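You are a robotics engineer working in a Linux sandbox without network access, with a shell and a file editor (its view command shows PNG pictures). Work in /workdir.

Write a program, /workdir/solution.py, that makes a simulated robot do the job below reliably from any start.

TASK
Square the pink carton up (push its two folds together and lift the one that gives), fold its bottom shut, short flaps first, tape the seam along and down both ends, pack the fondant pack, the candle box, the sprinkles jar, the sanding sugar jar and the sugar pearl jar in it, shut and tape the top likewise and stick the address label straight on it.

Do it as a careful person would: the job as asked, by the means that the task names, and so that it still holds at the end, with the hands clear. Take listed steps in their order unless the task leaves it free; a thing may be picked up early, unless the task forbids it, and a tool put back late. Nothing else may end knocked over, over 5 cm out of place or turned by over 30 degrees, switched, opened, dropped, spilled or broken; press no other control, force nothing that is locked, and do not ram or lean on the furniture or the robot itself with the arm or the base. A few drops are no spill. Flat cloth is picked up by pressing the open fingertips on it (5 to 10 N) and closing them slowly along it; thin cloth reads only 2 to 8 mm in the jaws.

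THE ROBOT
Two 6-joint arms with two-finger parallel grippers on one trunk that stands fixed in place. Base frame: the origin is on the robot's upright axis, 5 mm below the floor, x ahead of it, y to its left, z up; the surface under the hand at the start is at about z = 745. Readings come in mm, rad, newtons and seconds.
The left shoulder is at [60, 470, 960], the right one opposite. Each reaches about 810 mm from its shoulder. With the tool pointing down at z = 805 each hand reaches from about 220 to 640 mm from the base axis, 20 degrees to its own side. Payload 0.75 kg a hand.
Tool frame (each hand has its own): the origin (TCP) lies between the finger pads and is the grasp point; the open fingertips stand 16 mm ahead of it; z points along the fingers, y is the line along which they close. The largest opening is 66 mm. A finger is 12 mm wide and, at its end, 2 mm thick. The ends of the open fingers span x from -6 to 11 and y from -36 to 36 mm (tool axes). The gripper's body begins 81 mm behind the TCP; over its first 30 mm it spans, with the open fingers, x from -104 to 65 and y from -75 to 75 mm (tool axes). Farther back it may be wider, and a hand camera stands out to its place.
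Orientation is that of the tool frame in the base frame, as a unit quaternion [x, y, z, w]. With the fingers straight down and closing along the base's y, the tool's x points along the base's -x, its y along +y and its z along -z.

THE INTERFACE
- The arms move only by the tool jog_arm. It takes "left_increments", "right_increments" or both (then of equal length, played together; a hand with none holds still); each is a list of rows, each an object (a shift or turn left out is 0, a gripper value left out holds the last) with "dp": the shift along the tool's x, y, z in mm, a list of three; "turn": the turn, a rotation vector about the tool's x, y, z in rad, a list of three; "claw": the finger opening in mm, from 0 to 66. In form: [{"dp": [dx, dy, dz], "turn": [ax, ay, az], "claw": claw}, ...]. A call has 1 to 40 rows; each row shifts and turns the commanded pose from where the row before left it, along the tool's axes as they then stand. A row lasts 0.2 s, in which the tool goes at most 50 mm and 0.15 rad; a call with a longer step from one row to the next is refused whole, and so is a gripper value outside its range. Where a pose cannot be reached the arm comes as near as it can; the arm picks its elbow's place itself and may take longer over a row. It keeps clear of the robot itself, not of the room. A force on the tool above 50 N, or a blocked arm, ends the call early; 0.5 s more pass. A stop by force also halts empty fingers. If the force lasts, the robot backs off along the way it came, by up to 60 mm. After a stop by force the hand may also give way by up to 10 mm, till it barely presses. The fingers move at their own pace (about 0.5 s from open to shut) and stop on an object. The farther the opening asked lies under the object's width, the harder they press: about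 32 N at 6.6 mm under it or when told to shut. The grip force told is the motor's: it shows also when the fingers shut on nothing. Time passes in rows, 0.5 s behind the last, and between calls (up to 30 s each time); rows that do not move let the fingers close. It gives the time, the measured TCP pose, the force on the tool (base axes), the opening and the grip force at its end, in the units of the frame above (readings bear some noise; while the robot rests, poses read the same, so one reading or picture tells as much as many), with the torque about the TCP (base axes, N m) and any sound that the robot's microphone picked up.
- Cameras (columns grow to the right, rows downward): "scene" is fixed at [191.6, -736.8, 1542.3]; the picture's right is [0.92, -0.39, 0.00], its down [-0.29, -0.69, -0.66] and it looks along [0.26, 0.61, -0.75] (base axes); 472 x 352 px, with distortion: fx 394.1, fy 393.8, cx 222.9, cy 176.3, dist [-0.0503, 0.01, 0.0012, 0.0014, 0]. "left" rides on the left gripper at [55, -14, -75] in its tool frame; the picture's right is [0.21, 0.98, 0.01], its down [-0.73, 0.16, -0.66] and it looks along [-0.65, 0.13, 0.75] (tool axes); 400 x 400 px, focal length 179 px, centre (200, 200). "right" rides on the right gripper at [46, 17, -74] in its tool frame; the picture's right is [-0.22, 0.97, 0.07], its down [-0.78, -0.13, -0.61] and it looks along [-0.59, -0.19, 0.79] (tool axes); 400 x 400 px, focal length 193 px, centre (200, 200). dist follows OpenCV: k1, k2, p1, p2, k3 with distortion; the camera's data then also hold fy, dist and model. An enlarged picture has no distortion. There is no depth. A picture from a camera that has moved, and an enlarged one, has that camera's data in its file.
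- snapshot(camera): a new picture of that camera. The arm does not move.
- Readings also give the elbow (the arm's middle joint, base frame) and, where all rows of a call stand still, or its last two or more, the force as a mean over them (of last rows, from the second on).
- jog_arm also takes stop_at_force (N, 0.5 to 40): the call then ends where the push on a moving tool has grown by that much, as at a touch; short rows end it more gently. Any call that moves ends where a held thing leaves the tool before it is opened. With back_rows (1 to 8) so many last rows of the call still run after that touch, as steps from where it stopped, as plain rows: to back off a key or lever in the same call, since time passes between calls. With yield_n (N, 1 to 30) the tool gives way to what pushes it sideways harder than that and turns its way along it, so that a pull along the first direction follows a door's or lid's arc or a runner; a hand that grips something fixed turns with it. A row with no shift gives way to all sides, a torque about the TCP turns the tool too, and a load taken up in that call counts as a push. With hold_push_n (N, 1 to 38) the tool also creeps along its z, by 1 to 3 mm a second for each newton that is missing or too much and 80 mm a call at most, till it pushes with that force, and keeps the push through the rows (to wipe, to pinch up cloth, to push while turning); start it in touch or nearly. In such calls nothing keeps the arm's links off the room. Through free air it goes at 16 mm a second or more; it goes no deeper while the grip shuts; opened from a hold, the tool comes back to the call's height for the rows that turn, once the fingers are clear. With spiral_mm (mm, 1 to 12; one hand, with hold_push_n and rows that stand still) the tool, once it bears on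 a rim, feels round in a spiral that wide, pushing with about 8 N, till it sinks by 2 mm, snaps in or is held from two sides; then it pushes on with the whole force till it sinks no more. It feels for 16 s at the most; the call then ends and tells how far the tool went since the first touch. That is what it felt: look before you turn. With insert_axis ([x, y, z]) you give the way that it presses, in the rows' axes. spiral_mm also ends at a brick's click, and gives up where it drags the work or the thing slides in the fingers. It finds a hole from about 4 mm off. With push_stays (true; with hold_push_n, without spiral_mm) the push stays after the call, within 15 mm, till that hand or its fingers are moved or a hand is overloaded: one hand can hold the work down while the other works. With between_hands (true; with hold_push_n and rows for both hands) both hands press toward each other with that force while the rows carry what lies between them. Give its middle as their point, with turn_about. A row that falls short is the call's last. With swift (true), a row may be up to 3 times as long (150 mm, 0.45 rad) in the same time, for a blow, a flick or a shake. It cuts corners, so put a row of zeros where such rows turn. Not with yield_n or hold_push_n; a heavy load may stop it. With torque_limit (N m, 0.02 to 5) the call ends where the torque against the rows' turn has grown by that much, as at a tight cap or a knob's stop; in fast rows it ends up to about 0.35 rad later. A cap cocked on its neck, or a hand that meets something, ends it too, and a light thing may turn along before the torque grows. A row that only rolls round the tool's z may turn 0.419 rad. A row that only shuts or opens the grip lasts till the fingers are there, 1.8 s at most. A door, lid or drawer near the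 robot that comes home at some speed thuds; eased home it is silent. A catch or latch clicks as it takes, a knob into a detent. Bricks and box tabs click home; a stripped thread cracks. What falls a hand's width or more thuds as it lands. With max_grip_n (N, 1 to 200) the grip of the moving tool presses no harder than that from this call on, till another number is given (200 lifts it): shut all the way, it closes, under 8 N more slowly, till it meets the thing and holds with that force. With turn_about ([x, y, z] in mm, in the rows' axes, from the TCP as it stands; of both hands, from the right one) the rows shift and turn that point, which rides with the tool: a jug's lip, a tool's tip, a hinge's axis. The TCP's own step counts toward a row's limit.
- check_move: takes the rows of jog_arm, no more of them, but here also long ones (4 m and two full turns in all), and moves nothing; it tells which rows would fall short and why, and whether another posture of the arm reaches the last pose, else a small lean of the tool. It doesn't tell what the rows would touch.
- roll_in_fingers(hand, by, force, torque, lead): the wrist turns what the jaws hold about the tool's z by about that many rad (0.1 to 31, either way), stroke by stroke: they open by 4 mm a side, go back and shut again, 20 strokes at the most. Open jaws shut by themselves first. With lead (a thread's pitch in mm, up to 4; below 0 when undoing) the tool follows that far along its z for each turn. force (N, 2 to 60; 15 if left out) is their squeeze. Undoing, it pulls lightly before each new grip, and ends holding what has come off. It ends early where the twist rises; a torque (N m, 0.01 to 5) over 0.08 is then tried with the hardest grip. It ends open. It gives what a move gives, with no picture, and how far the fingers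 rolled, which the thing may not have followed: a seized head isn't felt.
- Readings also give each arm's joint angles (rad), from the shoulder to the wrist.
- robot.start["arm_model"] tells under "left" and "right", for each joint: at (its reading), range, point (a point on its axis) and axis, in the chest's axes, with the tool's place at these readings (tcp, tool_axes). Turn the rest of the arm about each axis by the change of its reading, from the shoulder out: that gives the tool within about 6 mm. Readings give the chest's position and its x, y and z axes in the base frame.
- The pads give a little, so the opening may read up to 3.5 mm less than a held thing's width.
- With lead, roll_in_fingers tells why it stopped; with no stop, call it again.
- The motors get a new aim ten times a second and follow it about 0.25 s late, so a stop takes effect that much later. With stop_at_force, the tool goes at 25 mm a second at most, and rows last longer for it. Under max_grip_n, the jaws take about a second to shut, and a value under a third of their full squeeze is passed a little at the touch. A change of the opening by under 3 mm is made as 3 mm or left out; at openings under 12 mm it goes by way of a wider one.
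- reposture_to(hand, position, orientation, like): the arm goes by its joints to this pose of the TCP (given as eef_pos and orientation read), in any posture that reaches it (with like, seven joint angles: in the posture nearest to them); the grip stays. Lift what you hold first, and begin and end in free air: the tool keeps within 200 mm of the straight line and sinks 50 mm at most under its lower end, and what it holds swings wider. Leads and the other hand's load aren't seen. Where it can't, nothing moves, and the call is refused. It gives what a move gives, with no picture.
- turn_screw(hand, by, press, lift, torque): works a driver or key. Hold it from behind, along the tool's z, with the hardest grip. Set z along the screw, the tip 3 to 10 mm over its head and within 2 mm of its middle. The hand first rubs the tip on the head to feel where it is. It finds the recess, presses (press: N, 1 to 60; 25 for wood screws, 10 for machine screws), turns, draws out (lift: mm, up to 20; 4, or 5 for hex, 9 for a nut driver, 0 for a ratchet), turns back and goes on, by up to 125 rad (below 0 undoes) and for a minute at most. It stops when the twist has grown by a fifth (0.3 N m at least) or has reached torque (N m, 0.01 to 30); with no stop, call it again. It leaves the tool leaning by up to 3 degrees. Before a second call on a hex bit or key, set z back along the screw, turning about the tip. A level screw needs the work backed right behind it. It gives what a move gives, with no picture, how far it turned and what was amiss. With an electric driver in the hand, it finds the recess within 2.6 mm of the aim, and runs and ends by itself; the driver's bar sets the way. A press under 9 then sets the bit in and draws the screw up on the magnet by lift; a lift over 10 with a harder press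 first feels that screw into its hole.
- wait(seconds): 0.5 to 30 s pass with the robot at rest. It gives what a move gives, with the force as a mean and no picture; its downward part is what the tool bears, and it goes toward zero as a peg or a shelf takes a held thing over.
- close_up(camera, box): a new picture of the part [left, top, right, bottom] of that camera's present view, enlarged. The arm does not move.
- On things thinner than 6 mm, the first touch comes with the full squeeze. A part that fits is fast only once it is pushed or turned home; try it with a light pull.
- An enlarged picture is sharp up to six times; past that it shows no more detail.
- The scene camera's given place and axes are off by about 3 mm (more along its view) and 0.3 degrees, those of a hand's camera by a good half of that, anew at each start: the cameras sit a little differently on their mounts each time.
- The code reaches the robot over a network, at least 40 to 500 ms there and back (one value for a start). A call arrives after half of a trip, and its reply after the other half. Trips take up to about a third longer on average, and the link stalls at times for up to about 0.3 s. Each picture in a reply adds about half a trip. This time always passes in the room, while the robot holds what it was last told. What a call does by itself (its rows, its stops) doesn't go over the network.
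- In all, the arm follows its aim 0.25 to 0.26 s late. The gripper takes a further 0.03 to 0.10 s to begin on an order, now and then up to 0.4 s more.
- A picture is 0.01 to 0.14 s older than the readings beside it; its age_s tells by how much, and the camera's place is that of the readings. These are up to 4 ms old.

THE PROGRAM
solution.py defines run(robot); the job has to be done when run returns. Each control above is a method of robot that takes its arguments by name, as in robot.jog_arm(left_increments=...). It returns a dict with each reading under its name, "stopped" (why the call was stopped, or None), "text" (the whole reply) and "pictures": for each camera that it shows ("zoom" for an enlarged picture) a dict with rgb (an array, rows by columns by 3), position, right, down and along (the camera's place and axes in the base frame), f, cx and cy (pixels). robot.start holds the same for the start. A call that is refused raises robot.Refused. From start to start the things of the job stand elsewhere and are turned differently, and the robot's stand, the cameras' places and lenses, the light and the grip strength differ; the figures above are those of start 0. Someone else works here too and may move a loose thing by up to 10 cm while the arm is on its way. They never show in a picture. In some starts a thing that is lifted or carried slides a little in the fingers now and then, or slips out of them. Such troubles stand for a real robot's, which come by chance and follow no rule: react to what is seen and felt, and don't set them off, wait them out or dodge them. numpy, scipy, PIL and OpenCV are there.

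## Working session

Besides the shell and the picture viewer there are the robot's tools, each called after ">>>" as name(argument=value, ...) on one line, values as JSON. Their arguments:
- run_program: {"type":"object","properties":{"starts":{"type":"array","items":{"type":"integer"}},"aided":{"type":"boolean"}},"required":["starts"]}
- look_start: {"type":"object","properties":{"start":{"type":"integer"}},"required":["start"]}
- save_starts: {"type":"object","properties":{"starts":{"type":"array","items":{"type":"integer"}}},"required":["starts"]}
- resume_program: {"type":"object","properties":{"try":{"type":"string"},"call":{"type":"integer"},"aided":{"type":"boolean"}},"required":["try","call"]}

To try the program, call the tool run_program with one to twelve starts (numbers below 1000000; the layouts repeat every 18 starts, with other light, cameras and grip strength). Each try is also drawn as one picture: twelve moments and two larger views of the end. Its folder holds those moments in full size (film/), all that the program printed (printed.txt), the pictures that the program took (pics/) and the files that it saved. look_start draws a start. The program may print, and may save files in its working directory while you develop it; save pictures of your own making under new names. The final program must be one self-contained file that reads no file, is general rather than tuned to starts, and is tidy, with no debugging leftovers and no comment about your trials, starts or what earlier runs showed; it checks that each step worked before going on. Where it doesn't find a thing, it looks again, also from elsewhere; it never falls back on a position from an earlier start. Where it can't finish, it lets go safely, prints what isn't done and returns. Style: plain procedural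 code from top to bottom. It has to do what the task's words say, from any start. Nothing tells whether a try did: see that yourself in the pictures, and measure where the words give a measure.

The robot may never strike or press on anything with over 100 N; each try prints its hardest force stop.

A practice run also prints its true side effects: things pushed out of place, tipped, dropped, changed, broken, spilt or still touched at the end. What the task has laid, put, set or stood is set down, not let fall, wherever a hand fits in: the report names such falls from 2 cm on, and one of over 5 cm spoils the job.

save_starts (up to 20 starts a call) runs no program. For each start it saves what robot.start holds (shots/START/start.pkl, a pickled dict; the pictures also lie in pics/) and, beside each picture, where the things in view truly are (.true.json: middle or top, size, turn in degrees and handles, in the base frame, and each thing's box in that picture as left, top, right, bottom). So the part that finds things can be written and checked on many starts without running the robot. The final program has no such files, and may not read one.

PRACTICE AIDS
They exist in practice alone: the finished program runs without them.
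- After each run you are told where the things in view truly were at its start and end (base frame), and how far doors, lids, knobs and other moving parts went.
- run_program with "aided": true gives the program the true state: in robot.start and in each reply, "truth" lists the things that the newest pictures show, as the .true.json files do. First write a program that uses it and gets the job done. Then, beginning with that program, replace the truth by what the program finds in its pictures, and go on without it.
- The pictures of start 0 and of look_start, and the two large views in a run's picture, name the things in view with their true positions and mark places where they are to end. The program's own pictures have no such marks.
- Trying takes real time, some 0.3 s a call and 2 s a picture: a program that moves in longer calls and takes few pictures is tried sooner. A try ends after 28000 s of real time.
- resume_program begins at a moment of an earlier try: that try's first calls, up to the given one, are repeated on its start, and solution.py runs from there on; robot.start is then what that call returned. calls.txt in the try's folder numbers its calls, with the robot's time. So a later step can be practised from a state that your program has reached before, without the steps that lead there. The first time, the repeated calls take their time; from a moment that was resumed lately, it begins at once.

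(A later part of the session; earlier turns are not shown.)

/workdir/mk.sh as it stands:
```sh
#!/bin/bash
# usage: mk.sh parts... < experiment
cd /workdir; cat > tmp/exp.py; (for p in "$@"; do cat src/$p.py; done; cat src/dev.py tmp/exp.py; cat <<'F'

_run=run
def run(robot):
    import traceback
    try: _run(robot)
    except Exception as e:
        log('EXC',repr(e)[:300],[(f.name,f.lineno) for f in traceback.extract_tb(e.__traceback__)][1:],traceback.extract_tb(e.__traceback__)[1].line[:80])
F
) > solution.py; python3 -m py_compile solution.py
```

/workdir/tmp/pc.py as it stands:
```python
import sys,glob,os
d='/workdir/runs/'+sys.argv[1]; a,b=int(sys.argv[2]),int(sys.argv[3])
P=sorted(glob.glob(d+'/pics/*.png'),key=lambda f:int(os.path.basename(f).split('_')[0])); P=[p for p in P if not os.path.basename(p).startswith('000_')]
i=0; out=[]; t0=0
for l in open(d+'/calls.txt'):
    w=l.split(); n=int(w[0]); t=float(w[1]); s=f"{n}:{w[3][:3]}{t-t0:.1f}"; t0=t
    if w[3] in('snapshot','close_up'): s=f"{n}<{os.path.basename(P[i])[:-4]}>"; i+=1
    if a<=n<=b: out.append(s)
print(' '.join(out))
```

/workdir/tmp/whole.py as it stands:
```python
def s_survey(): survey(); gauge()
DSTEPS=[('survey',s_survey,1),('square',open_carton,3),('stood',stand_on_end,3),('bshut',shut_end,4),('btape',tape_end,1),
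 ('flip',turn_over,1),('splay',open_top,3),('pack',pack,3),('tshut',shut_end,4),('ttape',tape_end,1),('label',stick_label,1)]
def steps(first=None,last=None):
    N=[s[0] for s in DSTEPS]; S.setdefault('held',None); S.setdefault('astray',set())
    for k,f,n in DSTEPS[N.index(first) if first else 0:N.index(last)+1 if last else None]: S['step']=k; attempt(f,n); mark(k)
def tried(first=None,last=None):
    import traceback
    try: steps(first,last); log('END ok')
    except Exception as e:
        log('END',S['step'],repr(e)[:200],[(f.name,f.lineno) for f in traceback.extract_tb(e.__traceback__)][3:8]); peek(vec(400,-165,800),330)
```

View /workdir/runs/178_start167/film.png

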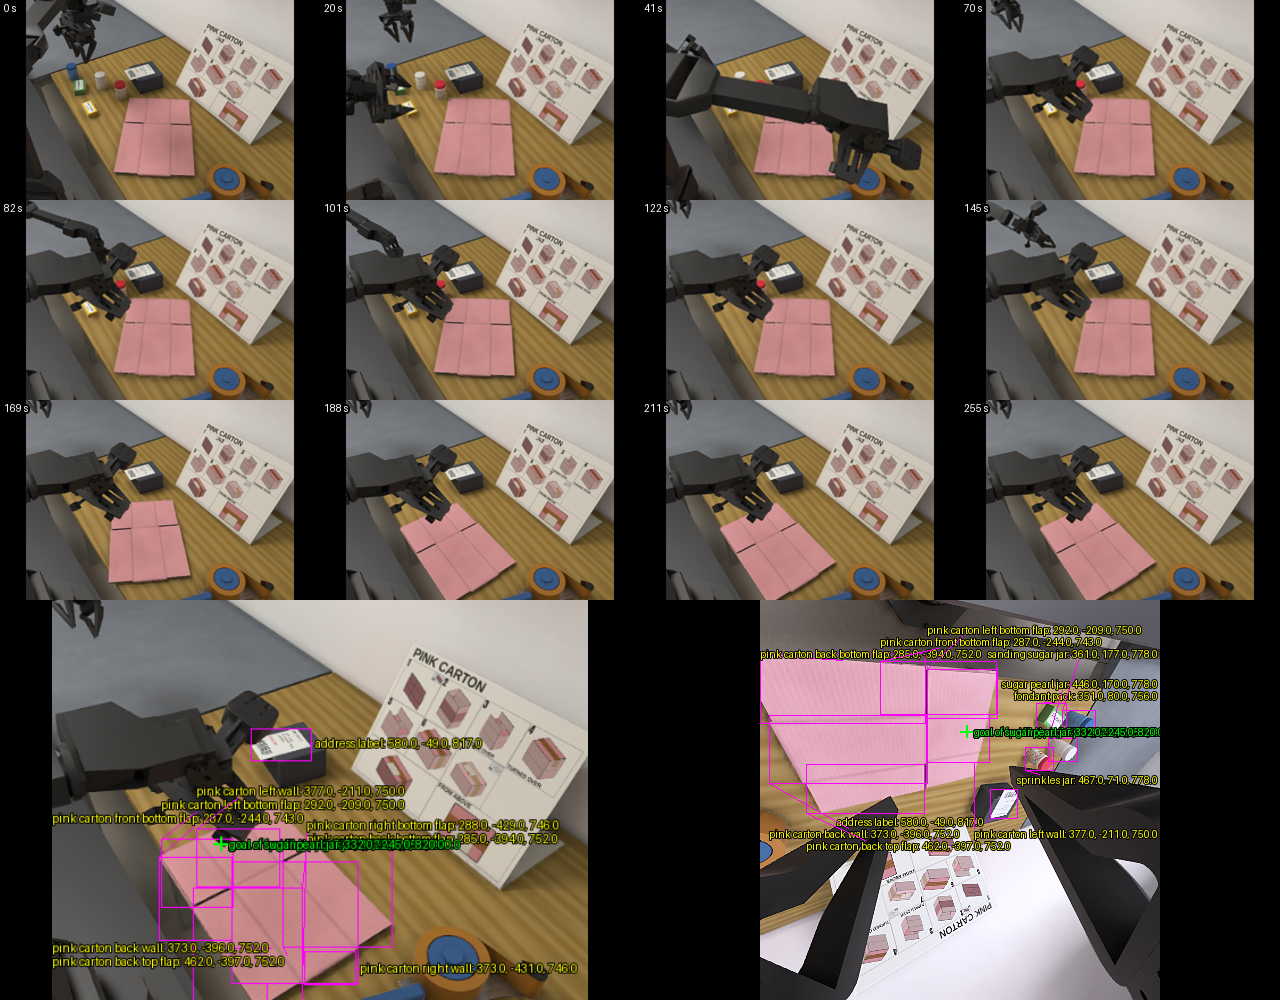

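```bash
cd /workdir && python3 tmp/pc.py 178_start167 60 140; wc -l src/*; cat all.sh; cat strip.py; grep -n "out of reach" src/*.py
```

```text
60:jog1.2 61:jog1.5 62:jog3.5 63:jog1.4 64:jog1.3 65:jog2.7 66:jog2.1 67:jog4.4 68:jog2.3 69:jog1.2 70:jog5.4 71<089_left> 72<090_scene> 73:jog1.3 74:jog1.6 75:jog2.5 76:jog1.3 77:jog1.2 78:rep0.9 79:jog2.1 80:jog1.9 81:jog3.5 82:jog5.1 83<103_left> 84<104_right> 85<105_scene> 86:jog3.1 87:jog1.3 88:jog5.2 89:jog2.7 90:rep0.9 91:jog3.5 92<113_left> 93<114_right> 94<115_scene> 95<116_left> 96<117_right> 97<118_scene> 98:jog4.3 99:jog0.9 100:jog4.6 101:jog2.7 102:jog3.1 103<125_left> 104<126_right> 105<127_scene> 106<128_left> 107<129_right> 108<130_scene> 109:jog6.8 110:rep0.9 111:rep0.9 112:jog1.5 113:jog3.7 114:jog5.6 115:jog1.0 116:jog0.9 117<141_left> 118<142_right> 119<143_scene> 120:jog6.7 121:rep0.9 122:rep0.9 123:jog1.6 124:jog3.7 125:jog5.7 126:jog1.0 127:jog1.0 128<153_left> 129<154_right> 130<155_scene> 131:jog6.8 132:rep0.9 133:rep0.9 134:jog1.5 135:jog3.8 136:jog5.6 137:jog0.9
   390 src/base.py
   198 src/base_old.py
    92 src/carton.py
   191 src/dev.py
    19 src/dev0.py
   258 src/flaps.py
    34 src/flip.py
   304 src/goods.py
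    78 src/label.py
   269 src/open.py
    61 src/room.py
    57 src/run.py
   165 src/see.py
    94 src/survey.py
   281 src/tape.py
   241 src/things.py
  2732 total
#!/bin/bash
(cat /workdir/tmp/whole.py; cat) | /workdir/mk.sh base room see survey things carton goods flaps open tape flip label run
"""Build the tidy solution.py from src/."""
import ast, re, sys, builtins
PARTS = "base room see survey things carton goods flaps open tape flip label run".split()
DEBUG = {"log", "rep", "peek", "mark", "tips", "rp", "seen_log", "carton_log", "inside_log", "tell", "zoom"}
text = "".join(open(f"/workdir/src/{p}.py").read() for p in PARTS)

def is_debug(n):
    if not (isinstance(n, ast.Expr) and isinstance(n.value, ast.Call)): return False
    f = n.value.func
    return (isinstance(f, ast.Name) and f.id in DEBUG) or (isinstance(f, ast.Attribute) and isinstance(f.value, ast.Name) and f.value.id == "_LOG")

tree = ast.parse(text); lines = text.split("\n"); cuts = []
for node in ast.walk(tree):
    for field in ("body", "orelse", "finalbody"):
        body = getattr(node, field, None)
        if isinstance(body, list):
            for i, n in enumerate(body):
                if is_debug(n):
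                    assert n.lineno == n.end_lineno
                    cuts.append((n.lineno - 1, n.col_offset, n.end_col_offset, "pass" if i == 0 and all(map(is_debug, body)) else "\0"))
for row, a, b, new in sorted(cuts, reverse=True):
    lines[row] = lines[row][:a] + new + lines[row][b:]
out = []
for l in lines:
    if "\0" in l:
        l = l.replace("; \0", "").replace("\0; ", "").replace("\0", "")
        if not l.strip(): continue
    if l.rstrip().endswith("#dev"): continue
    out.append(l)
text = "\n".join(out)
for old, new in (("except S[\"robot\"].Refused as e:", "except S[\"robot\"].Refused:"),
                 ("        except Failed as why:\n            retreat()", "        except Failed:\n            retreat()"),
                 ("        except Exception as why:\n            if \"work\"", "        except Exception:\n            if \"work\"")):
    assert text.count(old) == 1, old
    text = text.replace(old, new)
open(sys.argv[1] if len(sys.argv) > 1 else "/workdir/solution.py", "w").write(text)

# unused and undefined names
tree = ast.parse(text)
top = {n.name for n in tree.body if isinstance(n, (ast.FunctionDef, ast.ClassDef))}
for n in tree.body:
    if isinstance(n, (ast.Import, ast.ImportFrom)): top |= {(a.asname or a.name) for a in n.names}
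    if isinstance(n, ast.Assign): top |= {x.id for t in n.targets for x in ast.walk(t) if isinstance(x, ast.Name)}
used = {n.id for n in ast.walk(tree) if isinstance(n, ast.Name) and isinstance(n.ctx, ast.Load)}
print("unused globals", top - used - {"run"})
for f in tree.body:
    if isinstance(f, ast.FunctionDef):
        st = {n.id for n in ast.walk(f) if isinstance(n, ast.Name) and not isinstance(n.ctx, ast.Load)} | {n.arg for n in ast.walk(f) if isinstance(n, ast.arg)} \
            | {n.name for n in ast.walk(f) if isinstance(n, (ast.FunctionDef, ast.ExceptHandler)) and n is not f and n.name}
        ld = {n.id for n in ast.walk(f) if isinstance(n, ast.Name) and isinstance(n.ctx, ast.Load)}
        if st - ld - {"_"}: print("unused in", f.name, st - ld - {"_"})
        if ld - st - top - set(dir(builtins)): print("UNDEFINED in", f.name, ld - st - top - set(dir(builtins)))
keys = re.findall(r'S(?:\[|\.get\(|\.pop\(|\.setdefault\()["\']([^"\']+)', text)
print("S keys used once", [k for k in set(keys) if len(re.findall(r'["\']%s["\']|\b%s=' % (k, k), text)) < 2])
print(len(text.split("\n")), "lines; longest", max(map(len, text.split("\n"))), "; over 140:", sum(len(l) > 140 for l in text.split("\n")))
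src/base.py:276:    return S["reading"]["stopped"] or ("out of reach" if min(sum(short), off) > 15 else None), passed
src/goods.py:76:        raise Failed(f"the {name} is out of reach")
src/tape.py:35:        raise Failed("the tape gun is out of reach")
```

```bash
cd /workdir && cat src/base.py
```

```text
import re

import cv2
import numpy as np
from scipy.spatial.transform import Rotation

HANDS = ("left", "right")
SIDE = {"left": 1.0, "right": -1.0}
UP = np.array([0.0, 0.0, 1.0])
TIP = 16.0              # the fingertips stand this far ahead of the TCP

S = {}                  # what is known so far: the robot, its last reading, the commanded poses, the things


class Failed(Exception):
    """A step did not work and could not be put right."""


class Stopped(Failed):
    """The robot ended a move early."""


# ---------------------------------------------------------------- geometry

def vec(*v):
    return np.array(v, float)


def unit(v):
    return np.asarray(v, float) / np.linalg.norm(v)


def heading(deg):
    return vec(np.cos(np.radians(deg)), np.sin(np.radians(deg)), 0)


def bearing(v):
    return np.degrees(np.arctan2(v[1], v[0]))


def wrap(deg, period=360.0):
    return (deg + period / 2) % period - period / 2


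def spin(axis, deg):
    return Rotation.from_rotvec(unit(axis) * np.radians(deg)).as_matrix()


def rotvec(R):
    return Rotation.from_matrix(R).as_rotvec()


def rotmat(v):
    return Rotation.from_rotvec(v).as_matrix()


def aim(z, y=None, x=None):
    """Tool axes with the fingers along z, and the tool's y or x as near as can be to the one given."""
    z = unit(z)
    y = unit(np.cross(z, x)) if y is None else unit(y - z * np.dot(y, z))
    return np.column_stack([np.cross(y, z), y, z])


# ---------------------------------------------------------------- the arms

UPPER_ARM, FOREARM, HAND = 305.85, 300.0, 199.7
ELBOW_SET = np.arctan2(59.55, 300.0)
LOW = vec(-3.054, -1.815, 0.035, -3.054, -1.832, -3.054)
HIGH = vec(3.054, 1.221, 3.106, 3.054, 2.199, 3.054)
STIFFNESS = vec(50, 230, 230, 65, 45, 10)       # of the joints, N m for each radian
FRICTION = vec(4, 12, 12, 4, 3, 8) / 1000       # so many radians a joint stays behind its motor's aim
SAG = vec(15, 30, 35, 60, 60, 60) / 1000        # and at most so many it gives way under the weight
LONGEST_LEAD = 75.0     # the robot drops a command that lies farther than this from the tool
STATE = ("aim", "lead", "push", "sense")
MIRROR = np.diag([1.0, -1.0, 1.0])
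TOOL_AT_ZERO = np.array([[0.0, 0, 1], [0, 1, 0], [-1, 0, 0]])


def about(i, rad):
    c, s = np.cos(rad), np.sin(rad)
    R = np.eye(3)
    j, k = (i + 1) % 3, (i + 2) % 3
    R[j, j], R[j, k], R[k, j], R[k, k] = c, -s, s, c
    return R


def arm_points(hand, q):
    """Elbow, wrist, TCP and tool axes at the six joint angles q."""
    R = about(2, q[0]) @ about(1, q[1])
    elbow = vec(60, -470, 960) + R @ vec(59.55, 0, 300)
    R = R @ about(1, q[2] - np.pi / 2)
    wrist = elbow + FOREARM * R[:, 0]
    R = R @ about(0, q[3]) @ about(1, q[4]) @ about(0, q[5])
    M = MIRROR if hand == "left" else np.eye(3)
    return *(np.array([elbow, wrist, wrist + HAND * R[:, 0]]) @ M + S["base"][hand]), M @ R @ TOOL_AT_ZERO @ M


def joints_for(hand, p, R, near):
    """The joint angles nearest to `near` for a pose, whatever their range; None beyond the arm's length."""
    p = p - S["base"][hand]
    if hand == "left":
        p, R = MIRROR @ p, MIRROR @ R @ MIRROR
    w = p - HAND * R[:, 2] - vec(60, -470, 960)
    out, far = np.hypot(w[0], w[1]), np.linalg.norm(w)
    if not 120 < far < UPPER_ARM + FOREARM - 1:
        return None
    lift = np.arccos((UPPER_ARM ** 2 + far ** 2 - FOREARM ** 2) / (2 * UPPER_ARM * far))
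    bend = np.arccos((far ** 2 - UPPER_ARM ** 2 - FOREARM ** 2) / (2 * UPPER_ARM * FOREARM))
    q = [np.arctan2(w[1], w[0]), np.arctan2(out, w[2]) - lift - ELBOW_SET, bend + ELBOW_SET]
    W = (about(2, q[0]) @ about(1, q[1] + q[2] - np.pi / 2)).T @ R @ TOOL_AT_ZERO.T
    ways = []
    for s in (1, -1):
        way = vec(*q, np.arctan2(s * W[1, 0], -s * W[2, 0]), s * np.arccos(np.clip(W[0, 0], -1, 1)),
                  np.arctan2(s * W[0, 1], s * W[0, 2]))
        ways.append(near + wrap(way - near, 2 * np.pi))
    return min(ways, key=lambda way: np.abs(way - near).sum())


def joint_room(q):
    return -1.0 if q is None else min((q - LOW).min(), (HIGH - q).min())


def jacobian(hand, q):
    """Metres and radians at the TCP for each radian of each joint."""
    p, R = arm_points(hand, q)[2:]
    columns = []
    for nudge in 1e-5 * np.eye(6):
        p1, R1 = arm_points(hand, q + nudge)[2:]
        columns.append(np.r_[(p1 - p) / 1000, rotvec(R1 @ R.T)] / 1e-5)
    return np.column_stack(columns)


def read_pose(hand):
    r = S["reading"]
    return r[hand + "_eef_pos"] + S["base"][hand], Rotation.from_quat(r[hand + "_orientation"]).as_matrix()


def joints(hand):
    """The true joint angles: those read, put right by the offsets found in the calibration."""
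    q = np.delete(np.array(S["reading"][hand + "_joint angles"], float), 2)
    finer = joints_for(hand, *read_pose(hand), q)
    return (q if finer is None or np.abs(finer - q).max() > 0.03 else finer) + S["offset"][hand]


def pose(hand):
    return arm_points(hand, joints(hand))[2:]


def moment(hand):
    return np.array(S["reading"][hand + "_moment"], float)


def opening(hand):
    return S["reading"][hand + "_gripper_width"]


def aimed(hand):
    return arm_points(hand, S["aim"][hand])[2:]


def way(p=None, R=None, claw=None, push=None, q=None):
    """A way point: reached along a line, or with all joints turning evenly if they are given.

    `push` is the force that the hand is to press with there, with or without a torque about the TCP."""
    return dict(p=p, R=R, claw=claw, push=None if push is None else np.r_[push, 0, 0, 0][:6], q=q)


def within_reach(hand, p, R):
    """A pose, drawn in if it lies just beyond the stretched arm, and steeper if the left gripper comes near the platform."""
    for _ in range(12):
        if hand == "right" or p[0] > 400 or R[0, 2] < 0.4 or gaps(p + GRIPPER @ R.T, [PLATFORM]).min() > 14:
            break
        tip, R = p + TIP * R[:, 2], spin(vec(0, 1, 0), 1) @ R
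        p = tip - TIP * R[:, 2]
    wrist = p - HAND * R[:, 2] - vec(60, 470 * SIDE[hand], 960) - S["base"][hand]
    return p - np.clip(np.linalg.norm(wrist) - 600, 0, 25) * unit(wrist), R


def lowest(hand, q):
    return hand_points(*arm_points(hand, q)[2:], 66)[:, 2].min()


def leg(hand, q0, point, speed, turn, rows=None):
    """The joint angles from q0 to a way point, one row apart; on a way by the joints the hand is kept from dipping."""
    p0, R0 = arm_points(hand, q0)[2:]
    if point["q"] is not None:
        change = point["q"] - q0
        rates = [jacobian(hand, q0 + t * change) @ change for t in np.linspace(0, 1, 5)]
        need = max(max(np.linalg.norm(r[:3]) * 5000 / speed, np.linalg.norm(r[3:]) / turn) for r in rates)
        rows = rows or int(max(need, np.abs(change).max() / 0.2)) + 1
        steps, floor = [q0 + change * k / rows for k in range(1, rows + 1)], min(lowest(hand, q0), lowest(hand, point["q"]))
        for q in steps:
            p = arm_points(hand, q)[2]
            q[1] -= max(floor - 3 - lowest(hand, q), 0) / np.hypot(p[0] - 60, p[1] - 470 * SIDE[hand])
        return steps
    shift = np.zeros(3) if point["p"] is None else point["p"] - p0
    twist = np.zeros(3) if point["R"] is None else rotvec(R0.T @ point["R"])
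    rows = rows or int(max(np.linalg.norm(shift) * 5 / speed, np.linalg.norm(twist) / turn)) + 1
    out = [q0]
    for k in range(1, rows + 1):
        out.append(joints_for(hand, *within_reach(hand, p0 + shift * k / rows, R0 @ rotmat(twist * k / rows)), out[-1]))
        if joint_room(out[-1]) < 0:
            raise Failed(f"the {hand} arm does not reach {np.round(p0 + shift * k / rows)}")
    return out[1:]


def ordered(hand, q, lead):
    """The pose to command so that the motors aim `lead` beyond the true joint angles q."""
    return arm_points(hand, np.clip(q + lead - S["offset"][hand], LOW + 0.01, HIGH - 0.01))[2:]


def lead_for(hand, q, push):
    """How far the motors must aim beyond the joint angles q for the hand to press with that force and torque."""
    J = jacobian(hand, q)
    lead = J.T @ push / STIFFNESS
    return lead / max(1.0, 1000 * np.linalg.norm(J[:3] @ lead) / (0.7 * LONGEST_LEAD))


def strain(hand):
    return np.linalg.norm(S["command"][hand][0] - read_pose(hand)[0])


def state_of(hand):
    return np.array([S[key][hand] for key in STATE])


def plan_rows(paths, speed, turn):
    """For each hand its rows, the hands in time with each other.

    A row holds the joint angles, the motors' lead, the part of it that is a push, the way that each joint last
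    turned (its friction acts against that), and the opening."""
    plan = {hand: [(state_of(hand), None)] for hand in paths}
    for i in range(max(len(path) for path in paths.values())):
        points = {hand: path[min(i, len(path) - 1)] for hand, path in paths.items()}
        rows = max(len(leg(hand, plan[hand][-1][0][0], point, speed, turn)) for hand, point in points.items())
        for hand, point in points.items():
            q0, _, push0, sense = plan[hand][-1][0]
            steps = leg(hand, q0, point, speed, turn, rows)
            push1 = 0 if point["push"] is None else lead_for(hand, steps[-1], point["push"])
            for k, (before, q) in enumerate(zip([q0] + steps, steps)):
                sense = np.clip(sense + (q - before) / 0.003, -1, 1)
                push = push0 + (push1 - push0) * (k + 1) / rows
                plan[hand].append((np.array([q, S["trim"][hand] + FRICTION * sense + push, push, sense]), point["claw"]))
    return {hand: rows[1:] for hand, rows in plan.items()}


def short_rows(plan):
    """The same plan, with rows that are too long for the robot split up."""
    fine, last = {hand: [] for hand in plan}, {hand: state_of(hand) for hand in plan}
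    for rows in zip(*plan.values()):
        parts = 1
        for hand, (state, _) in zip(plan, rows):
            (p0, R0), (p1, R1) = ordered(hand, *last[hand][:2]), ordered(hand, *state[:2])
            parts = max(parts, 1 + int(max(np.linalg.norm(p1 - p0) / 45, np.linalg.norm(rotvec(R0.T @ R1)) / 0.135,
                                           np.abs(state[0] - last[hand][0]).max() / 0.25)))
        for hand, (state, claw) in zip(plan, rows):
            fine[hand] += [(last[hand] + (state - last[hand]) * (k + 1) / parts, claw) for k in range(parts)]
            last[hand] = state
    return fine


def play(plan, options):
    """Send planned rows to the robot. Gives why they were stopped, or None, and the commanded poses on the way."""
    orders, passed = {}, {}
    for hand, rows in plan.items():
        passed[hand] = [S["command"][hand]] + [ordered(hand, *state[:2]) for state, _ in rows]
        orders[hand + "_increments"] = [
            {"dp": (R0.T @ (p1 - p0)).tolist(), "turn": rotvec(R0.T @ R1).tolist(),
             **({} if claw is None else {"claw": float(claw)})}
            for (p0, R0), (p1, R1), (_, claw) in zip(passed[hand], passed[hand][1:], rows)]
    S["reading"] = S["robot"].jog_arm(**orders, **options)
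    S["heard"] += S["reading"].get("heard") or ""
    short = [float(mm) for mm in re.findall(r"short by ([\d.]+) mm", S["reading"]["text"])]
    S["astray"].update(plan if short else ())
    off = max(np.linalg.norm(pose(hand)[0] - arm_points(hand, rows[-1][0][0])[2]) for hand, rows in plan.items())
    return S["reading"]["stopped"] or ("out of reach" if min(sum(short), off) > 15 else None), passed


def move(left=None, right=None, speed=150, turn=0.12, **options):
    """Take the hands through way points. The move goes on when something that lay between the fingers leaves them."""
    paths = {hand: [path] if isinstance(path, dict) else path for hand, path in zip(HANDS, (left, right)) if path}
    plan, restarts, S["heard"] = plan_rows(paths, speed, turn), 0, ""
    while any(plan.values()):
        plan = short_rows(plan)
        part = {hand: rows[:40] for hand, rows in plan.items()}
        stopped, passed = play(part, options)
        if S["held"] and S["held"][0] == "gun" and opening("right") < 8:
            stopped, S["held"], S["gun fell"] = "left without the tape gun", None, True
        if stopped and "left the tool" in stopped and restarts < 12:
            restarts += 1
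            row = re.search(r"row (\d+)", stopped)
            count = len(next(iter(plan.values())))
            done = min(int(row[1]) if row else 40, 40, count - 1)
            plan = {hand: plan.get(hand, [(state_of(hand), None)] * count)[done:] for hand in HANDS}
            for hand in HANDS:
                take_stock(hand)
        elif stopped:
            for hand in part if "row's line" in stopped else HANDS:
                take_stock(hand, passed[hand] if "row's line" in stopped else None)
            raise Stopped("a hand was " + stopped)
        else:
            for hand, rows in part.items():
                S["command"][hand] = passed[hand][-1]
                for key, value in zip(STATE, rows[-1][0]):
                    S[key][hand] = value
            plan = {hand: rows[40:] for hand, rows in plan.items()}
            for hand in HANDS if max(map(strain, HANDS)) > LONGEST_LEAD else ():
                take_stock(hand)


def press_on(hand, path, **options):
    """A move that may well be stopped by what the hand meets. Tells whether it was."""
    try:
        move(**{hand: path}, **options)
    except Stopped:
        restate(hand)
        return True
    return False


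def travel(left=None, right=None, speed=200, turn=0.12):
    """Move through free air, and learn from where the hands come to rest how much the joints sag there."""
    move(left, right, speed, turn)
    for hand, path in zip(HANDS, (left, right)):
        behind = np.abs(S["aim"][hand] + S["lead"][hand] - joints(hand))
        if path and (hand in S["astray"] or (behind > SAG + vec(0, 0.025, 0, 0, 0, 0)).any()):
            restate(hand)
        if path:
            short = S["aim"][hand] - joints(hand)
            S["trim"][hand] = np.clip(S["trim"][hand] + 0.8 * short, -SAG, SAG)
            S["aim"][hand], S["lead"][hand] = joints(hand), S["lead"][hand] + short


def restate(hand):
    """Give the robot the commanded pose outright: rows only add to it, and it is changed unasked near the robot."""
    p, R = S["command"][hand]
    before = S["aim"][hand] + S["lead"][hand] - joints(hand) #dev
    try:
        S["reading"] = S["robot"].reposture_to(hand=hand, position=(p - S["base"][hand]).tolist(),
                                               orientation=Rotation.from_matrix(R).as_quat().tolist(),
                                               like=list(S["reading"][hand + "_joint angles"]))
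        S["astray"].discard(hand)
    except S["robot"].Refused as e:
        log('refused', e)
    log(f"[{S['robot'].n}] restate", hand, (1000 * before).astype(int), (1000 * (S["aim"][hand] + S["lead"][hand] - joints(hand))).astype(int))


def take_stock(hand, line=None):
    """Note where a stop has left the commanded pose: on the rows' line as far as the tool got, or else at the tool."""
    p, R = read_pose(hand)
    places = [] if line else [(p, R)]
    for (p0, R0), (p1, R1) in zip(line, line[1:]) if line else []:
        t = np.clip(np.dot(p - p0, p1 - p0) / max(np.dot(p1 - p0, p1 - p0), 1e-9), 0, 1)
        places.append((p0 + t * (p1 - p0), R0 @ rotmat(t * rotvec(R0.T @ R1))))
    S["command"][hand] = min(places, key=lambda place: np.linalg.norm(place[0] - p))
    q = joints_for(hand, *S["command"][hand], joints(hand) - S["offset"][hand])
    S["aim"][hand] = joints(hand)
    S["lead"][hand] = np.zeros(6) if q is None else q + S["offset"][hand] - joints(hand)
    S["push"][hand], S["sense"][hand] = np.zeros(6), np.zeros(6)


def course(hand, *path):
    """The joint angles all along a path, begun with the wrist bent its usual way."""
    steps = [joints_for(hand, *within_reach(hand, path[0]["p"], path[0]["R"]), vec(0, 0, 1.5, 0, 1.5, 0))]
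    if steps[0] is not None and steps[0][4] < 0:
        steps[0] = wrap(steps[0] * vec(1, 1, 1, 1, -1, 1) + np.pi * vec(0, 0, 0, 1, 0, 1), 2 * np.pi)
    if joint_room(steps[0]) < 0:
        raise Failed(f"the {hand} arm does not reach {np.round(path[0]['p'])}")
    for point in path[1:]:
        steps += leg(hand, steps[-1], point, 150, 0.12)
    return np.array(steps)


def posture(hand, *path):
    return course(hand, *path)[0]


def onto(hand, *path):
    """A way point that takes the arm by its joints to the beginning of a path."""
    return way(q=posture(hand, *path), claw=path[0]["claw"])


def begin(robot, reading):
    S.clear()
    S.update(robot=robot, reading=reading, held=None, astray=set(), command={}, base={hand: np.zeros(3) for hand in HANDS})
    for key in STATE + ("trim", "offset"):
        S[key] = {hand: np.zeros(6) for hand in HANDS}
    for hand in HANDS:
        take_stock(hand)
        restate(hand)
```

```bash
cd /workdir && cat src/open.py src/run.py src/room.py
```

```text
# ---------------------------------------------------------------- squaring the carton up

def flat_block(x, y, yaw, margin):
    return block((x, y, S["table"]), spin(UP, yaw), (370 + 2 * margin, 251 + 2 * margin, 200))


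def at_left_fold(flat, s, z, pitch=50, ahead=0, down=0):
    """The left fingertips at s along the carton, counted from the middle of its lower long wall."""
    a = heading(flat[2])
    R = aim(slant(a, pitch), x=np.cross(a, UP))
    return way(vec(*flat[:2], S["table"] + z) + (s - 75) * a - TIP * R[:, 2], R, 0, ahead * a - down * UP)


def at_right_fold(flat, s, z, pitch=81, back=0, down=0, finger=-1):
    """The right hand's leading fingertip at s along the carton; `finger` tells which fingertip bears the push."""
    a = heading(flat[2])
    R, push = aim(slant(-a, pitch), x=np.cross(a, UP)), -back * a - down * UP
    return way(vec(*flat[:2], S["table"] + z) + (s - 75) * a - R @ vec(0, -34, TIP), R, 66,
               np.r_[push, np.cross(R @ vec(0, finger * 0.034, 0.016), push)])


def fold_zones(flat):
    """The room that the hands need at the two folds."""
    Q, middle = spin(UP, flat[2]), vec(*flat[:2], S["table"])
    return [block(middle + Q @ vec(-260, 0, 50), Q, (170, 76, 100)), block(middle + Q @ vec(-290, 70, 110), Q, (100, 110, 100)),
            block(middle + Q @ vec(200, 0, 50), Q, (60, 50, 100))]


def slide_path(goal, bulge):
    change = np.r_[goal[:2] - S["flat"][:2], wrap(goal[2] - S["flat"][2])]
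    return [S["flat"] + t * change + np.sin(np.pi * t) * np.r_[bulge, 0] for t in np.linspace(0, 1, 9)]


def left_fold_in_reach(flat):
    return reaches("left", at_left_fold(flat, -130, 120), at_left_fold(flat, -100, 0), at_left_fold(flat, -100, 0, 41))


def tools_outline():
    return np.vstack([footprint(S["things"][name]) for name in ("gun", "handle", "roller", "label")])


def lies_well(flat):
    """Whether the flat carton can be squared up where it lies."""
    return ((np.abs(flat - (S["work"][0], -240, -89)) < (42, 90, 17)).all() and left_fold_in_reach(flat)
            and gaps(tools_outline(), [flat_block(*flat, 0)] + fold_zones(flat)).min() > 8)


def best_slide(goals):
    """Of the places for the flat carton the one with most room, and the way to it."""
    tools, goods, ways = tools_outline(), [footprint(S["things"][name]) for name in GRIP_FORCE], []
    for goal in filter(left_fold_in_reach, goals):
        for bulge in vec((0, 0), (0, -50), (-50, 0), (50, 0), (0, 50), (-40, -40), (0, -100)):
            path = slide_path(goal, bulge)
            zones = [flat_block(*place, 0) for place in path[2:]] + fold_zones(goal)
            room = min(gaps(tools, zones).min(), gaps(np.vstack([footprint(zone) for zone in zones[:7]]), [S["things"]["leaflet"]]).min())
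            merit = (4 * min(room, 15) - 10 * sum(gaps(ring, zones).min() < 5 for ring in goods) - 0.05 * np.linalg.norm(bulge)
                     - 0.3 * max(4 * abs(path[-1][2] - path[0][2]) - np.linalg.norm(np.diff(path, axis=0)[:, :2], axis=1).sum(), 0) ** 0.9
                     - np.abs(goal - (S["work"][0] + 10, -270, -85)) @ (0.2, 0.05, 0.3))
            ways.append((merit, path))
    log('slide', np.round(max(ways, key=lambda w: w[0])[0]), np.array(max(ways, key=lambda w: w[0])[1][::4]).round().tolist())
    return max(ways, key=lambda w: w[0])[1]


def slide(path):
    """Draw the flat carton along a path, with the right hand's fingertips pressed on it. Tells whether they jammed."""
    def on_carton(x, y, yaw):
        return way(vec(x, y, S["table"] + 11 + TIP) + 33 * heading(yaw), aim(-UP, x=heading(yaw)), 66, -9 * UP)

    ways = [on_carton(*place) for place in path + [path[-1] + (0, 0, np.clip(path[-1][2] - path[0][2], -2, 2))]]
    drags = [0.45 * step / (np.linalg.norm(step) + 0.5) for step in np.gradient([point["p"] for point in ways], axis=0)]
    travel(right=[onto("right", raised(ways[0], 110), *ways), raised(ways[0], 20)])
    move(right=[raised(ways[0], 0), ways[0]], speed=50)
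    jammed = press_on("right", [pushing(point, 12 * (drag - UP)) for point, drag in zip(ways, drags[:1] + drags)],
                      speed=45, turn=0.05, hold_push_n=9)
    rep('slid', 'right')
    move(right=[way(aimed("right")[0] + up * UP) for up in (0, 0, 110)], speed=70)
    restate("right")
    stand_back(["right"])
    return jammed


def amiss(flat, goal):
    return np.linalg.norm(np.r_[flat[:2] - goal[:2], 2.3 * wrap(flat[2] - goal[2])])


def pushed(flat, spot, step):
    """The flat carton's place when a fingertip at that spot of its edge has gone a step on."""
    arm = spot - vec(*flat[:2], spot[2])
    turn = np.cross(arm, step)[2] / (92 ** 2 + arm @ arm)
    return np.r_[(spot + step - about(2, turn) @ arm)[:2], flat[2] + np.degrees(turn)]


def nudges(goal):
    """Pushes at the flat carton's edges, first those that take it nearest to the goal: the spot, a step, the carton's path."""
    Q, tools, found = spin(UP, S["flat"][2]), tools_outline(), []
    edges = ([(vec(s, 126 * side, 0), -90 * side) for s, side in lattice((-150, 150, 7), (-1, 1, 2))]
             + [(vec(186 * side, t, 0), 90 + 90 * side) for t, side in lattice((-90, 90, 5), (-1, 1, 2))])

    def cost(flat):
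        room = min(gaps(tools, [flat_block(*flat, 0)]).min(), gaps(footprint(flat_block(*flat, 0))[:24], [S["things"]["leaflet"]]).min())
        return amiss(flat, goal) + 4 * max(10 - room, 0)

    for spot, inward in edges:
        for skew in (-25, 0, 25):
            start, step, path = vec(*S["flat"][:2], S["table"] + 1) + Q @ spot, 10 * Q @ heading(inward + skew), [S["flat"]]
            while len(path) < 13 and abs(skew + path[0][2] - path[-1][2]) < 35:
                path.append(pushed(path[-1], start + (len(path) - 1) * step, step))
                if cost(path[-1]) > cost(path[-2]):
                    del path[-1]
                    break
            found.append((start, step, path))
    return sorted(found, key=lambda nudge: cost(nudge[2][-1]))


def best_nudge(goal):
    """The best push at an edge that a hand has room for: the hand, its way points and the carton's path."""
    fixed = [thing for name, thing in S["things"].items() if name not in GRIP_FORCE] + [PLATFORM]
    for start, step, path in nudges(goal):
        for hand in HANDS[::-1]:
            for roll, lean in lattice((0, 270, 4), (0, 0.5, 2)):
                R = aim(lean * unit(vec(start[0] - 60, start[1] - 470 * SIDE[hand], 0)) - UP, x=spin(UP, roll) @ step)
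                ways = [way(start + k * step + up * UP - TIP * R[:, 2], R, 0) for k, up in
                        ((-2.2, 130), (-2.2, 12), (-2, 0), (len(path) - 1, 0), (len(path) - 2.5, 8), (len(path) - 2.5, 130))]
                if min(gaps(hand_points(w["p"], R, 0), fixed).min() for w in ways) > 10 and reaches(hand, *ways):
                    return hand, ways, path
    raise Failed("no edge of the flat carton is in reach")


def nudge(hand, ways):
    travel(**{hand: [onto(hand, *ways), ways[1]]})
    travel(**{hand: ways[2]}, speed=30)
    press_on(hand, ways[3:4] * 2, speed=40)
    rep('nudged', hand)
    move(**{hand: ways[4:]}, speed=80)
    stand_back([hand])


def lay_out():
    """Slide the flat carton to where both hands reach its folds, and take the goods out of the way.

    Where the fingertips skid or jam on the carton, it is pushed along by its edges."""
    goal = best_slide(lattice((S["work"][0] - 30, S["work"][0] + 30, 4), (-320, -160, 9), (-103, -79, 4)))[-1]
    stand = [block(S["work"] + 30 * heading(S["yaw"]), spin(UP, S["yaw"]), (440, 230, 200)),
             block(S["work"], np.eye(3), (290, 290, 200), True)]
    for attempt in range(14):
        goal = S["flat"] if attempt and lies_well(S["flat"]) else goal
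        hand, ways, path = best_nudge(goal) if S.get("skids") and amiss(S["flat"], goal) > 12 else ("right", [], best_slide([goal]))
        planned, S["carton blocks"] = S["flat"], [dict(flat_block(*S["flat"], 0), size=vec(370, 251, 24))]
        clear([flat_block(*place, 3 + 9 * bool(ways)) for place in path[2:]] + fold_zones(goal) + stand
              + [block(w["p"], np.eye(3), (100, 100, 200), True) for w in ways[2:3]])
        see_flat_carton()
        before = amiss(S["flat"], goal)
        if before < max(16, 2.5 * attempt):
            S["carton blocks"] = []
            return
        if amiss(S["flat"], planned) < 15:
            jammed = nudge(hand, ways) if ways else slide([place + (S["flat"] - planned) * (1 - k / 8) for k, place in enumerate(path)])
            S["flat"] = path[-1]
            log('goal', goal, 'meant', path[-1])
            see_flat_carton()
            S["skids"] = S.get("skids") or jammed or amiss(S["flat"], goal) > 0.6 * before
    raise Failed("the flat carton could not be slid into reach")


def square_up(corner, height):
    """Push the two folds together, lift the one that gives, and bend it well over so that it stays square.

    The carton stands open by `corner` degrees at first; a flat one's edge is met `height` over the table."""
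    flat = S["flat"]

    def fold(angle, push=0, pitch=81, down=0, s=0, z=0):
        c, h = 150 * heading(angle)[:2]
        line = push * unit((220 + c, h))
        return at_right_fold(flat, 110 + c + s, h + z - 1, pitch, line[0], line[1] + down, 1 if down else -1)

    def stop(pitch, push=7):
        return at_left_fold(flat, -110, 1, pitch, push, 3)

    travel(left=[onto("left", at_left_fold(flat, -130, 120)), at_left_fold(flat, -130, 20)],
           right=[onto("right", fold(corner, s=30, z=120 - corner)), fold(corner, s=30, z=17)])
    move(left=[at_left_fold(flat, -118, 12), at_left_fold(flat, -116, 1, 50, 0, 2), at_left_fold(flat, -116, 1, 50, 2, 2)], speed=30)
    if corner:
        move(right=[fold(corner, s=20, z=-4), fold(corner, 3)], speed=30)
    else:
        corner = lift_fold(height)
    move(left=[stop(pitch) for pitch in (48, 47, 45, 42, 41)], right=[fold(angle, 6) for angle in np.linspace(corner, 100, 5)], speed=50)
    rep('100'); peek(vec(*flat[:2], 800), 240)
    move(right=fold(100, 3, 90, 16, 0, -3), speed=60)
    move(left=[at_left_fold(flat, -112, 3, 41), at_left_fold(flat, -122, 25, 42),
               at_left_fold(flat, -145, 100, 42), at_left_fold(flat, -230, 190, 45)], speed=80)
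    move(right=[fold(angle, 0, 90, 14, angle - 100, -3) for angle in (110, 120, 133, 133)], speed=40)
    rep('135'); peek(vec(*flat[:2], 800), 240)
    S["robot"].wait(seconds=2)
    move(right=[fold(angle, 0, 90, 0, 33) for angle in (133, 120, 105, 90)] + [fold(90, 0, 90, 0, 55, 50)], speed=50)
    stand_back()


def lift_fold(height):
    """Squeeze the flat carton ever harder while its right fold is raised, till it gives. Gives how far it is open then."""
    flat = S["flat"]
    for s in (280, 274, 268):
        travel(right=at_right_fold(flat, s, height), speed=30)
    move(right=at_right_fold(flat, 254, height, 81, 2), speed=30)
    log('at', (pose('right')[0] + pose('right')[1] @ vec(0, -34, TIP))[2] - S['table'])
    for push, tilt in ((5, 1.5), (6, 4), (8, 7), (10, 10), (12, 13), (15, 16), (18, 19)):
        c, h = heading(tilt)[:2]
        move(left=[at_left_fold(flat, -116, 1, 50, min(push, 9), 3)] * 2,
             right=[at_right_fold(flat, 370 * c - 115, 370 * h + height - 6.5, 81, push * c, push * h)] * 2, speed=40)
        p, R = pose("right")
        span = np.linalg.norm(p + R @ vec(0, -34, TIP) - vec(*flat[:2], S["table"] + 3) + 190 * heading(flat[2]))
        if span < 361:
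            break
    log('push', push, round(span)); peek(vec(*flat[:2], 780), 240)
    return max(40, 2.5 * tilt)


def open_carton():
    corner = 0
    stand_back()
    for height in (7.8, 5.8, 9.3, 7.8, 4.5):
        if not corner:
            lay_out()
        try:
            square_up(corner, height)
        except Stopped:
            retreat()
        x, y, yaw = S["flat"]
        for corner, back in ((90, 40), (60, 70), (30, 75)):
            S["lying"], found = match_carton(lying_faces, np.r_[(x, y) - back * heading(yaw)[:2], yaw, corner], (12, 12, 5, 12))
            if found:
                break
        corner = S["lying"][3] if found and S["lying"][3] > 12 else 0
        if abs(corner - 90) < 14:
            return
        if corner:
            S["flat"] = S["lying"][:3] + 75 * heading(S["lying"][2])
        else:
            see_flat_carton()
    raise Failed("the carton could not be squared up")


def stand_on_end():
    S["lying"], found = match_carton(lying_faces, S["lying"], (12, 12, 5, 12))
    if found:
        tip_up(*S["lying"])
    if "height" not in S:
        raise Failed("the squared carton is not to be seen")
    see_carton()


def tip_up(x, y, yaw, corner):
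    """Take the squared carton by the upper one of its near flaps and tip it up onto its far ones.

    Its foot is drawn to the work place while it hangs: once it bears the hand, it would not slide that way."""
    a, b = heading(yaw), heading(yaw + 90)
    edge, grip = vec(x, y, S["table"] + 3) + 125.5 * b, 151.5 * UP + (150 * heading(corner)[0] - 20) * a - 242.5 * b
    draw = (S["work"] - (5, 65, 0) - edge - 76 * b) * (1, 1, 0)
    ways = [way(edge + spin(a, -t) @ grip + draw * min(t / 52, 1) + np.interp(t, (10, 55, 65, 90), (0, 1, 1, 0)) * (10 * UP - 25 * b),
                spin(a, -max(t, 28)) @ aim(b, x=a)) for t in range(0, 91, 10)]
    before = way(ways[0]["p"] - 50 * ways[0]["R"][:, 2], ways[0]["R"], 50)
    travel(right=[onto("right", raised(before, 60), before, *ways), before])
    move(right=[ways[0], way(claw=0), way()], speed=60)
    S.update(height=175.5, standing=np.r_[(edge + 76 * b + draw)[:2], yaw], folds=np.zeros(4))
    move(right=ways + [way()], speed=80)
    rep('tipped', 'right'); peek(S["work"] + 90 * UP, 260); log('meant', S["standing"])
    move(right=[way(claw=40), way(), raised(ways[-1], 70)], speed=80)
    stand_back(["right"])


# ---------------------------------------------------------------- the job

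def retreat():
    """Ease off, set down what is held where it was taken from, and draw both hands back."""
    name, holder, p, R = S["held"] or (None,) * 4
    for hand in HANDS:
        take_stock(hand)
        restate(hand)
    for hand in HANDS:
        here, axes = aimed(hand)
        claw = None if hand == holder else min(opening(hand) + 30, 66)
        back = here + 10 * UP - (0 if hand == holder else 20) * axes[:, 2]
        try:
            move(**{hand: [way(claw=claw), way(back), aloft(hand, back, axes, 280 + 150 * (hand == holder and name == "gun"))]}, speed=80)
        except Failed:
            restate(hand)
    stand_back([hand for hand in HANDS if hand != holder])
    if S.pop("gun fell", False):
        recover_gun()
    elif name == "gun":
        return_gun()
    elif name:
        put(holder, name, [p], R, 240)
    stand_back()


def attempt(step, tries):
    """Do a step, anew after a mishap."""
    for left in reversed(range(tries)):
        try:
            return step()
        except Exception as why:
            log('RETRY', step.__name__, repr(why)[:200], where(why)); peek(vec(400, -165, 800), 330)
            if "work" in S:
                retreat()
            if not left:
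                raise


# Each step, and how often it may be tried.
STEPS = (("finding the things", survey, 1), ("squaring the carton up", open_carton, 3), ("standing it on end", stand_on_end, 3),
         ("folding its bottom", shut_end, 4), ("taping its bottom", tape_end, 1), ("turning it over", turn_over, 1),
         ("opening its top", open_top, 3), ("packing the goods", pack, 3), ("folding its top", shut_end, 4),
         ("taping its top", tape_end, 1), ("sticking the label on", stick_label, 1))


def run(robot):
    S.update(robot=robot, reading=robot.start)
    for i, (_, step, tries) in enumerate(STEPS):
        try:
            attempt(step, tries)
        except Exception as why:
            print(f"Stopped: {why}. Not done: {', '.join(name for name, _, _ in STEPS[i:])}.")
            return
    print("The carton is packed, taped and labelled.")


# ---------------------------------------------------------------- room for the hands

def block(centre, axes, size, round=False):
    return dict(centre=np.array(centre, float), axes=axes, size=np.array(size, float), round=round)


PLATFORM = block((0, 0, 783), np.eye(3), (356, 1200, 100))      # that the arms stand on


def gaps(points, blocks):
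    """The distance from each point to the nearest of the blocks, below zero inside one."""
    least = np.full(points.shape[:-1], 1000.0)
    for b in blocks:
        local = np.abs((points - b["centre"]) @ b["axes"])
        if b["round"]:
            local[..., 0], local[..., 1] = np.hypot(local[..., 0], local[..., 1]), 0
        out = local - b["size"] / 2
        least = np.minimum(least, np.linalg.norm(np.maximum(out, 0), axis=-1) + np.minimum(out.max(-1), 0))
    return least


def lattice(*spans):
    return np.stack(np.meshgrid(*[np.linspace(*span) for span in spans]), -1).reshape(-1, len(spans))


def footprint(thing):
    ring = np.array([heading(deg) for deg in range(0, 360, 15)])
    ring = ring / (1 if thing["round"] else np.abs(ring).max(1)[:, None])
    return thing["centre"] + (np.vstack([ring, ring + UP]) * thing["size"] / 2) @ thing["axes"].T


FINGERS = lattice((-1, 1, 3), (-1, 1, 2), (0, 1, 7)).T
GRIPPER = np.vstack([lattice((-25, 25, 2), (-75, 75, 9), (-111, -81, 3)), lattice((40, 65, 2), (-30, 30, 4), (-100, -70, 3)),
                     lattice((-111, -60, 4), (-21, 21, 3), (-140, -96, 3)), lattice((-35, 35, 3), (-35, 35, 3), (-200, -120, 4))])


def hand_points(p, R, claw):
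    u, v, t = FINGERS
    fingers = np.column_stack([u * (7 + 23 * t), v * (claw / 2 + 2 + 19 * np.minimum(1.8 * t, 1)), TIP - 97 * t])
    return p + np.vstack([fingers, GRIPPER]) @ R.T


def stretch(hand, p, R):
    return np.linalg.norm(p - HAND * R[:, 2] - vec(60, 470 * SIDE[hand], 960) - S["base"][hand])


def reaches(hand, *path, most=592):
    """Whether the arm gets along a path with room in its joints, its elbow and its wrist never straight."""
    if max(stretch(hand, w["p"], w["R"]) for w in path) > most:
        return False
    try:
        steps = course(hand, *path)
    except Failed:
        return False
    return joint_room(steps) > 0.08 and steps[:, 4].min() > 0.2


def obstacles(but=None):
    return [b for name, b in S["things"].items() if name != but] + S["carton blocks"] + [PLATFORM]
```

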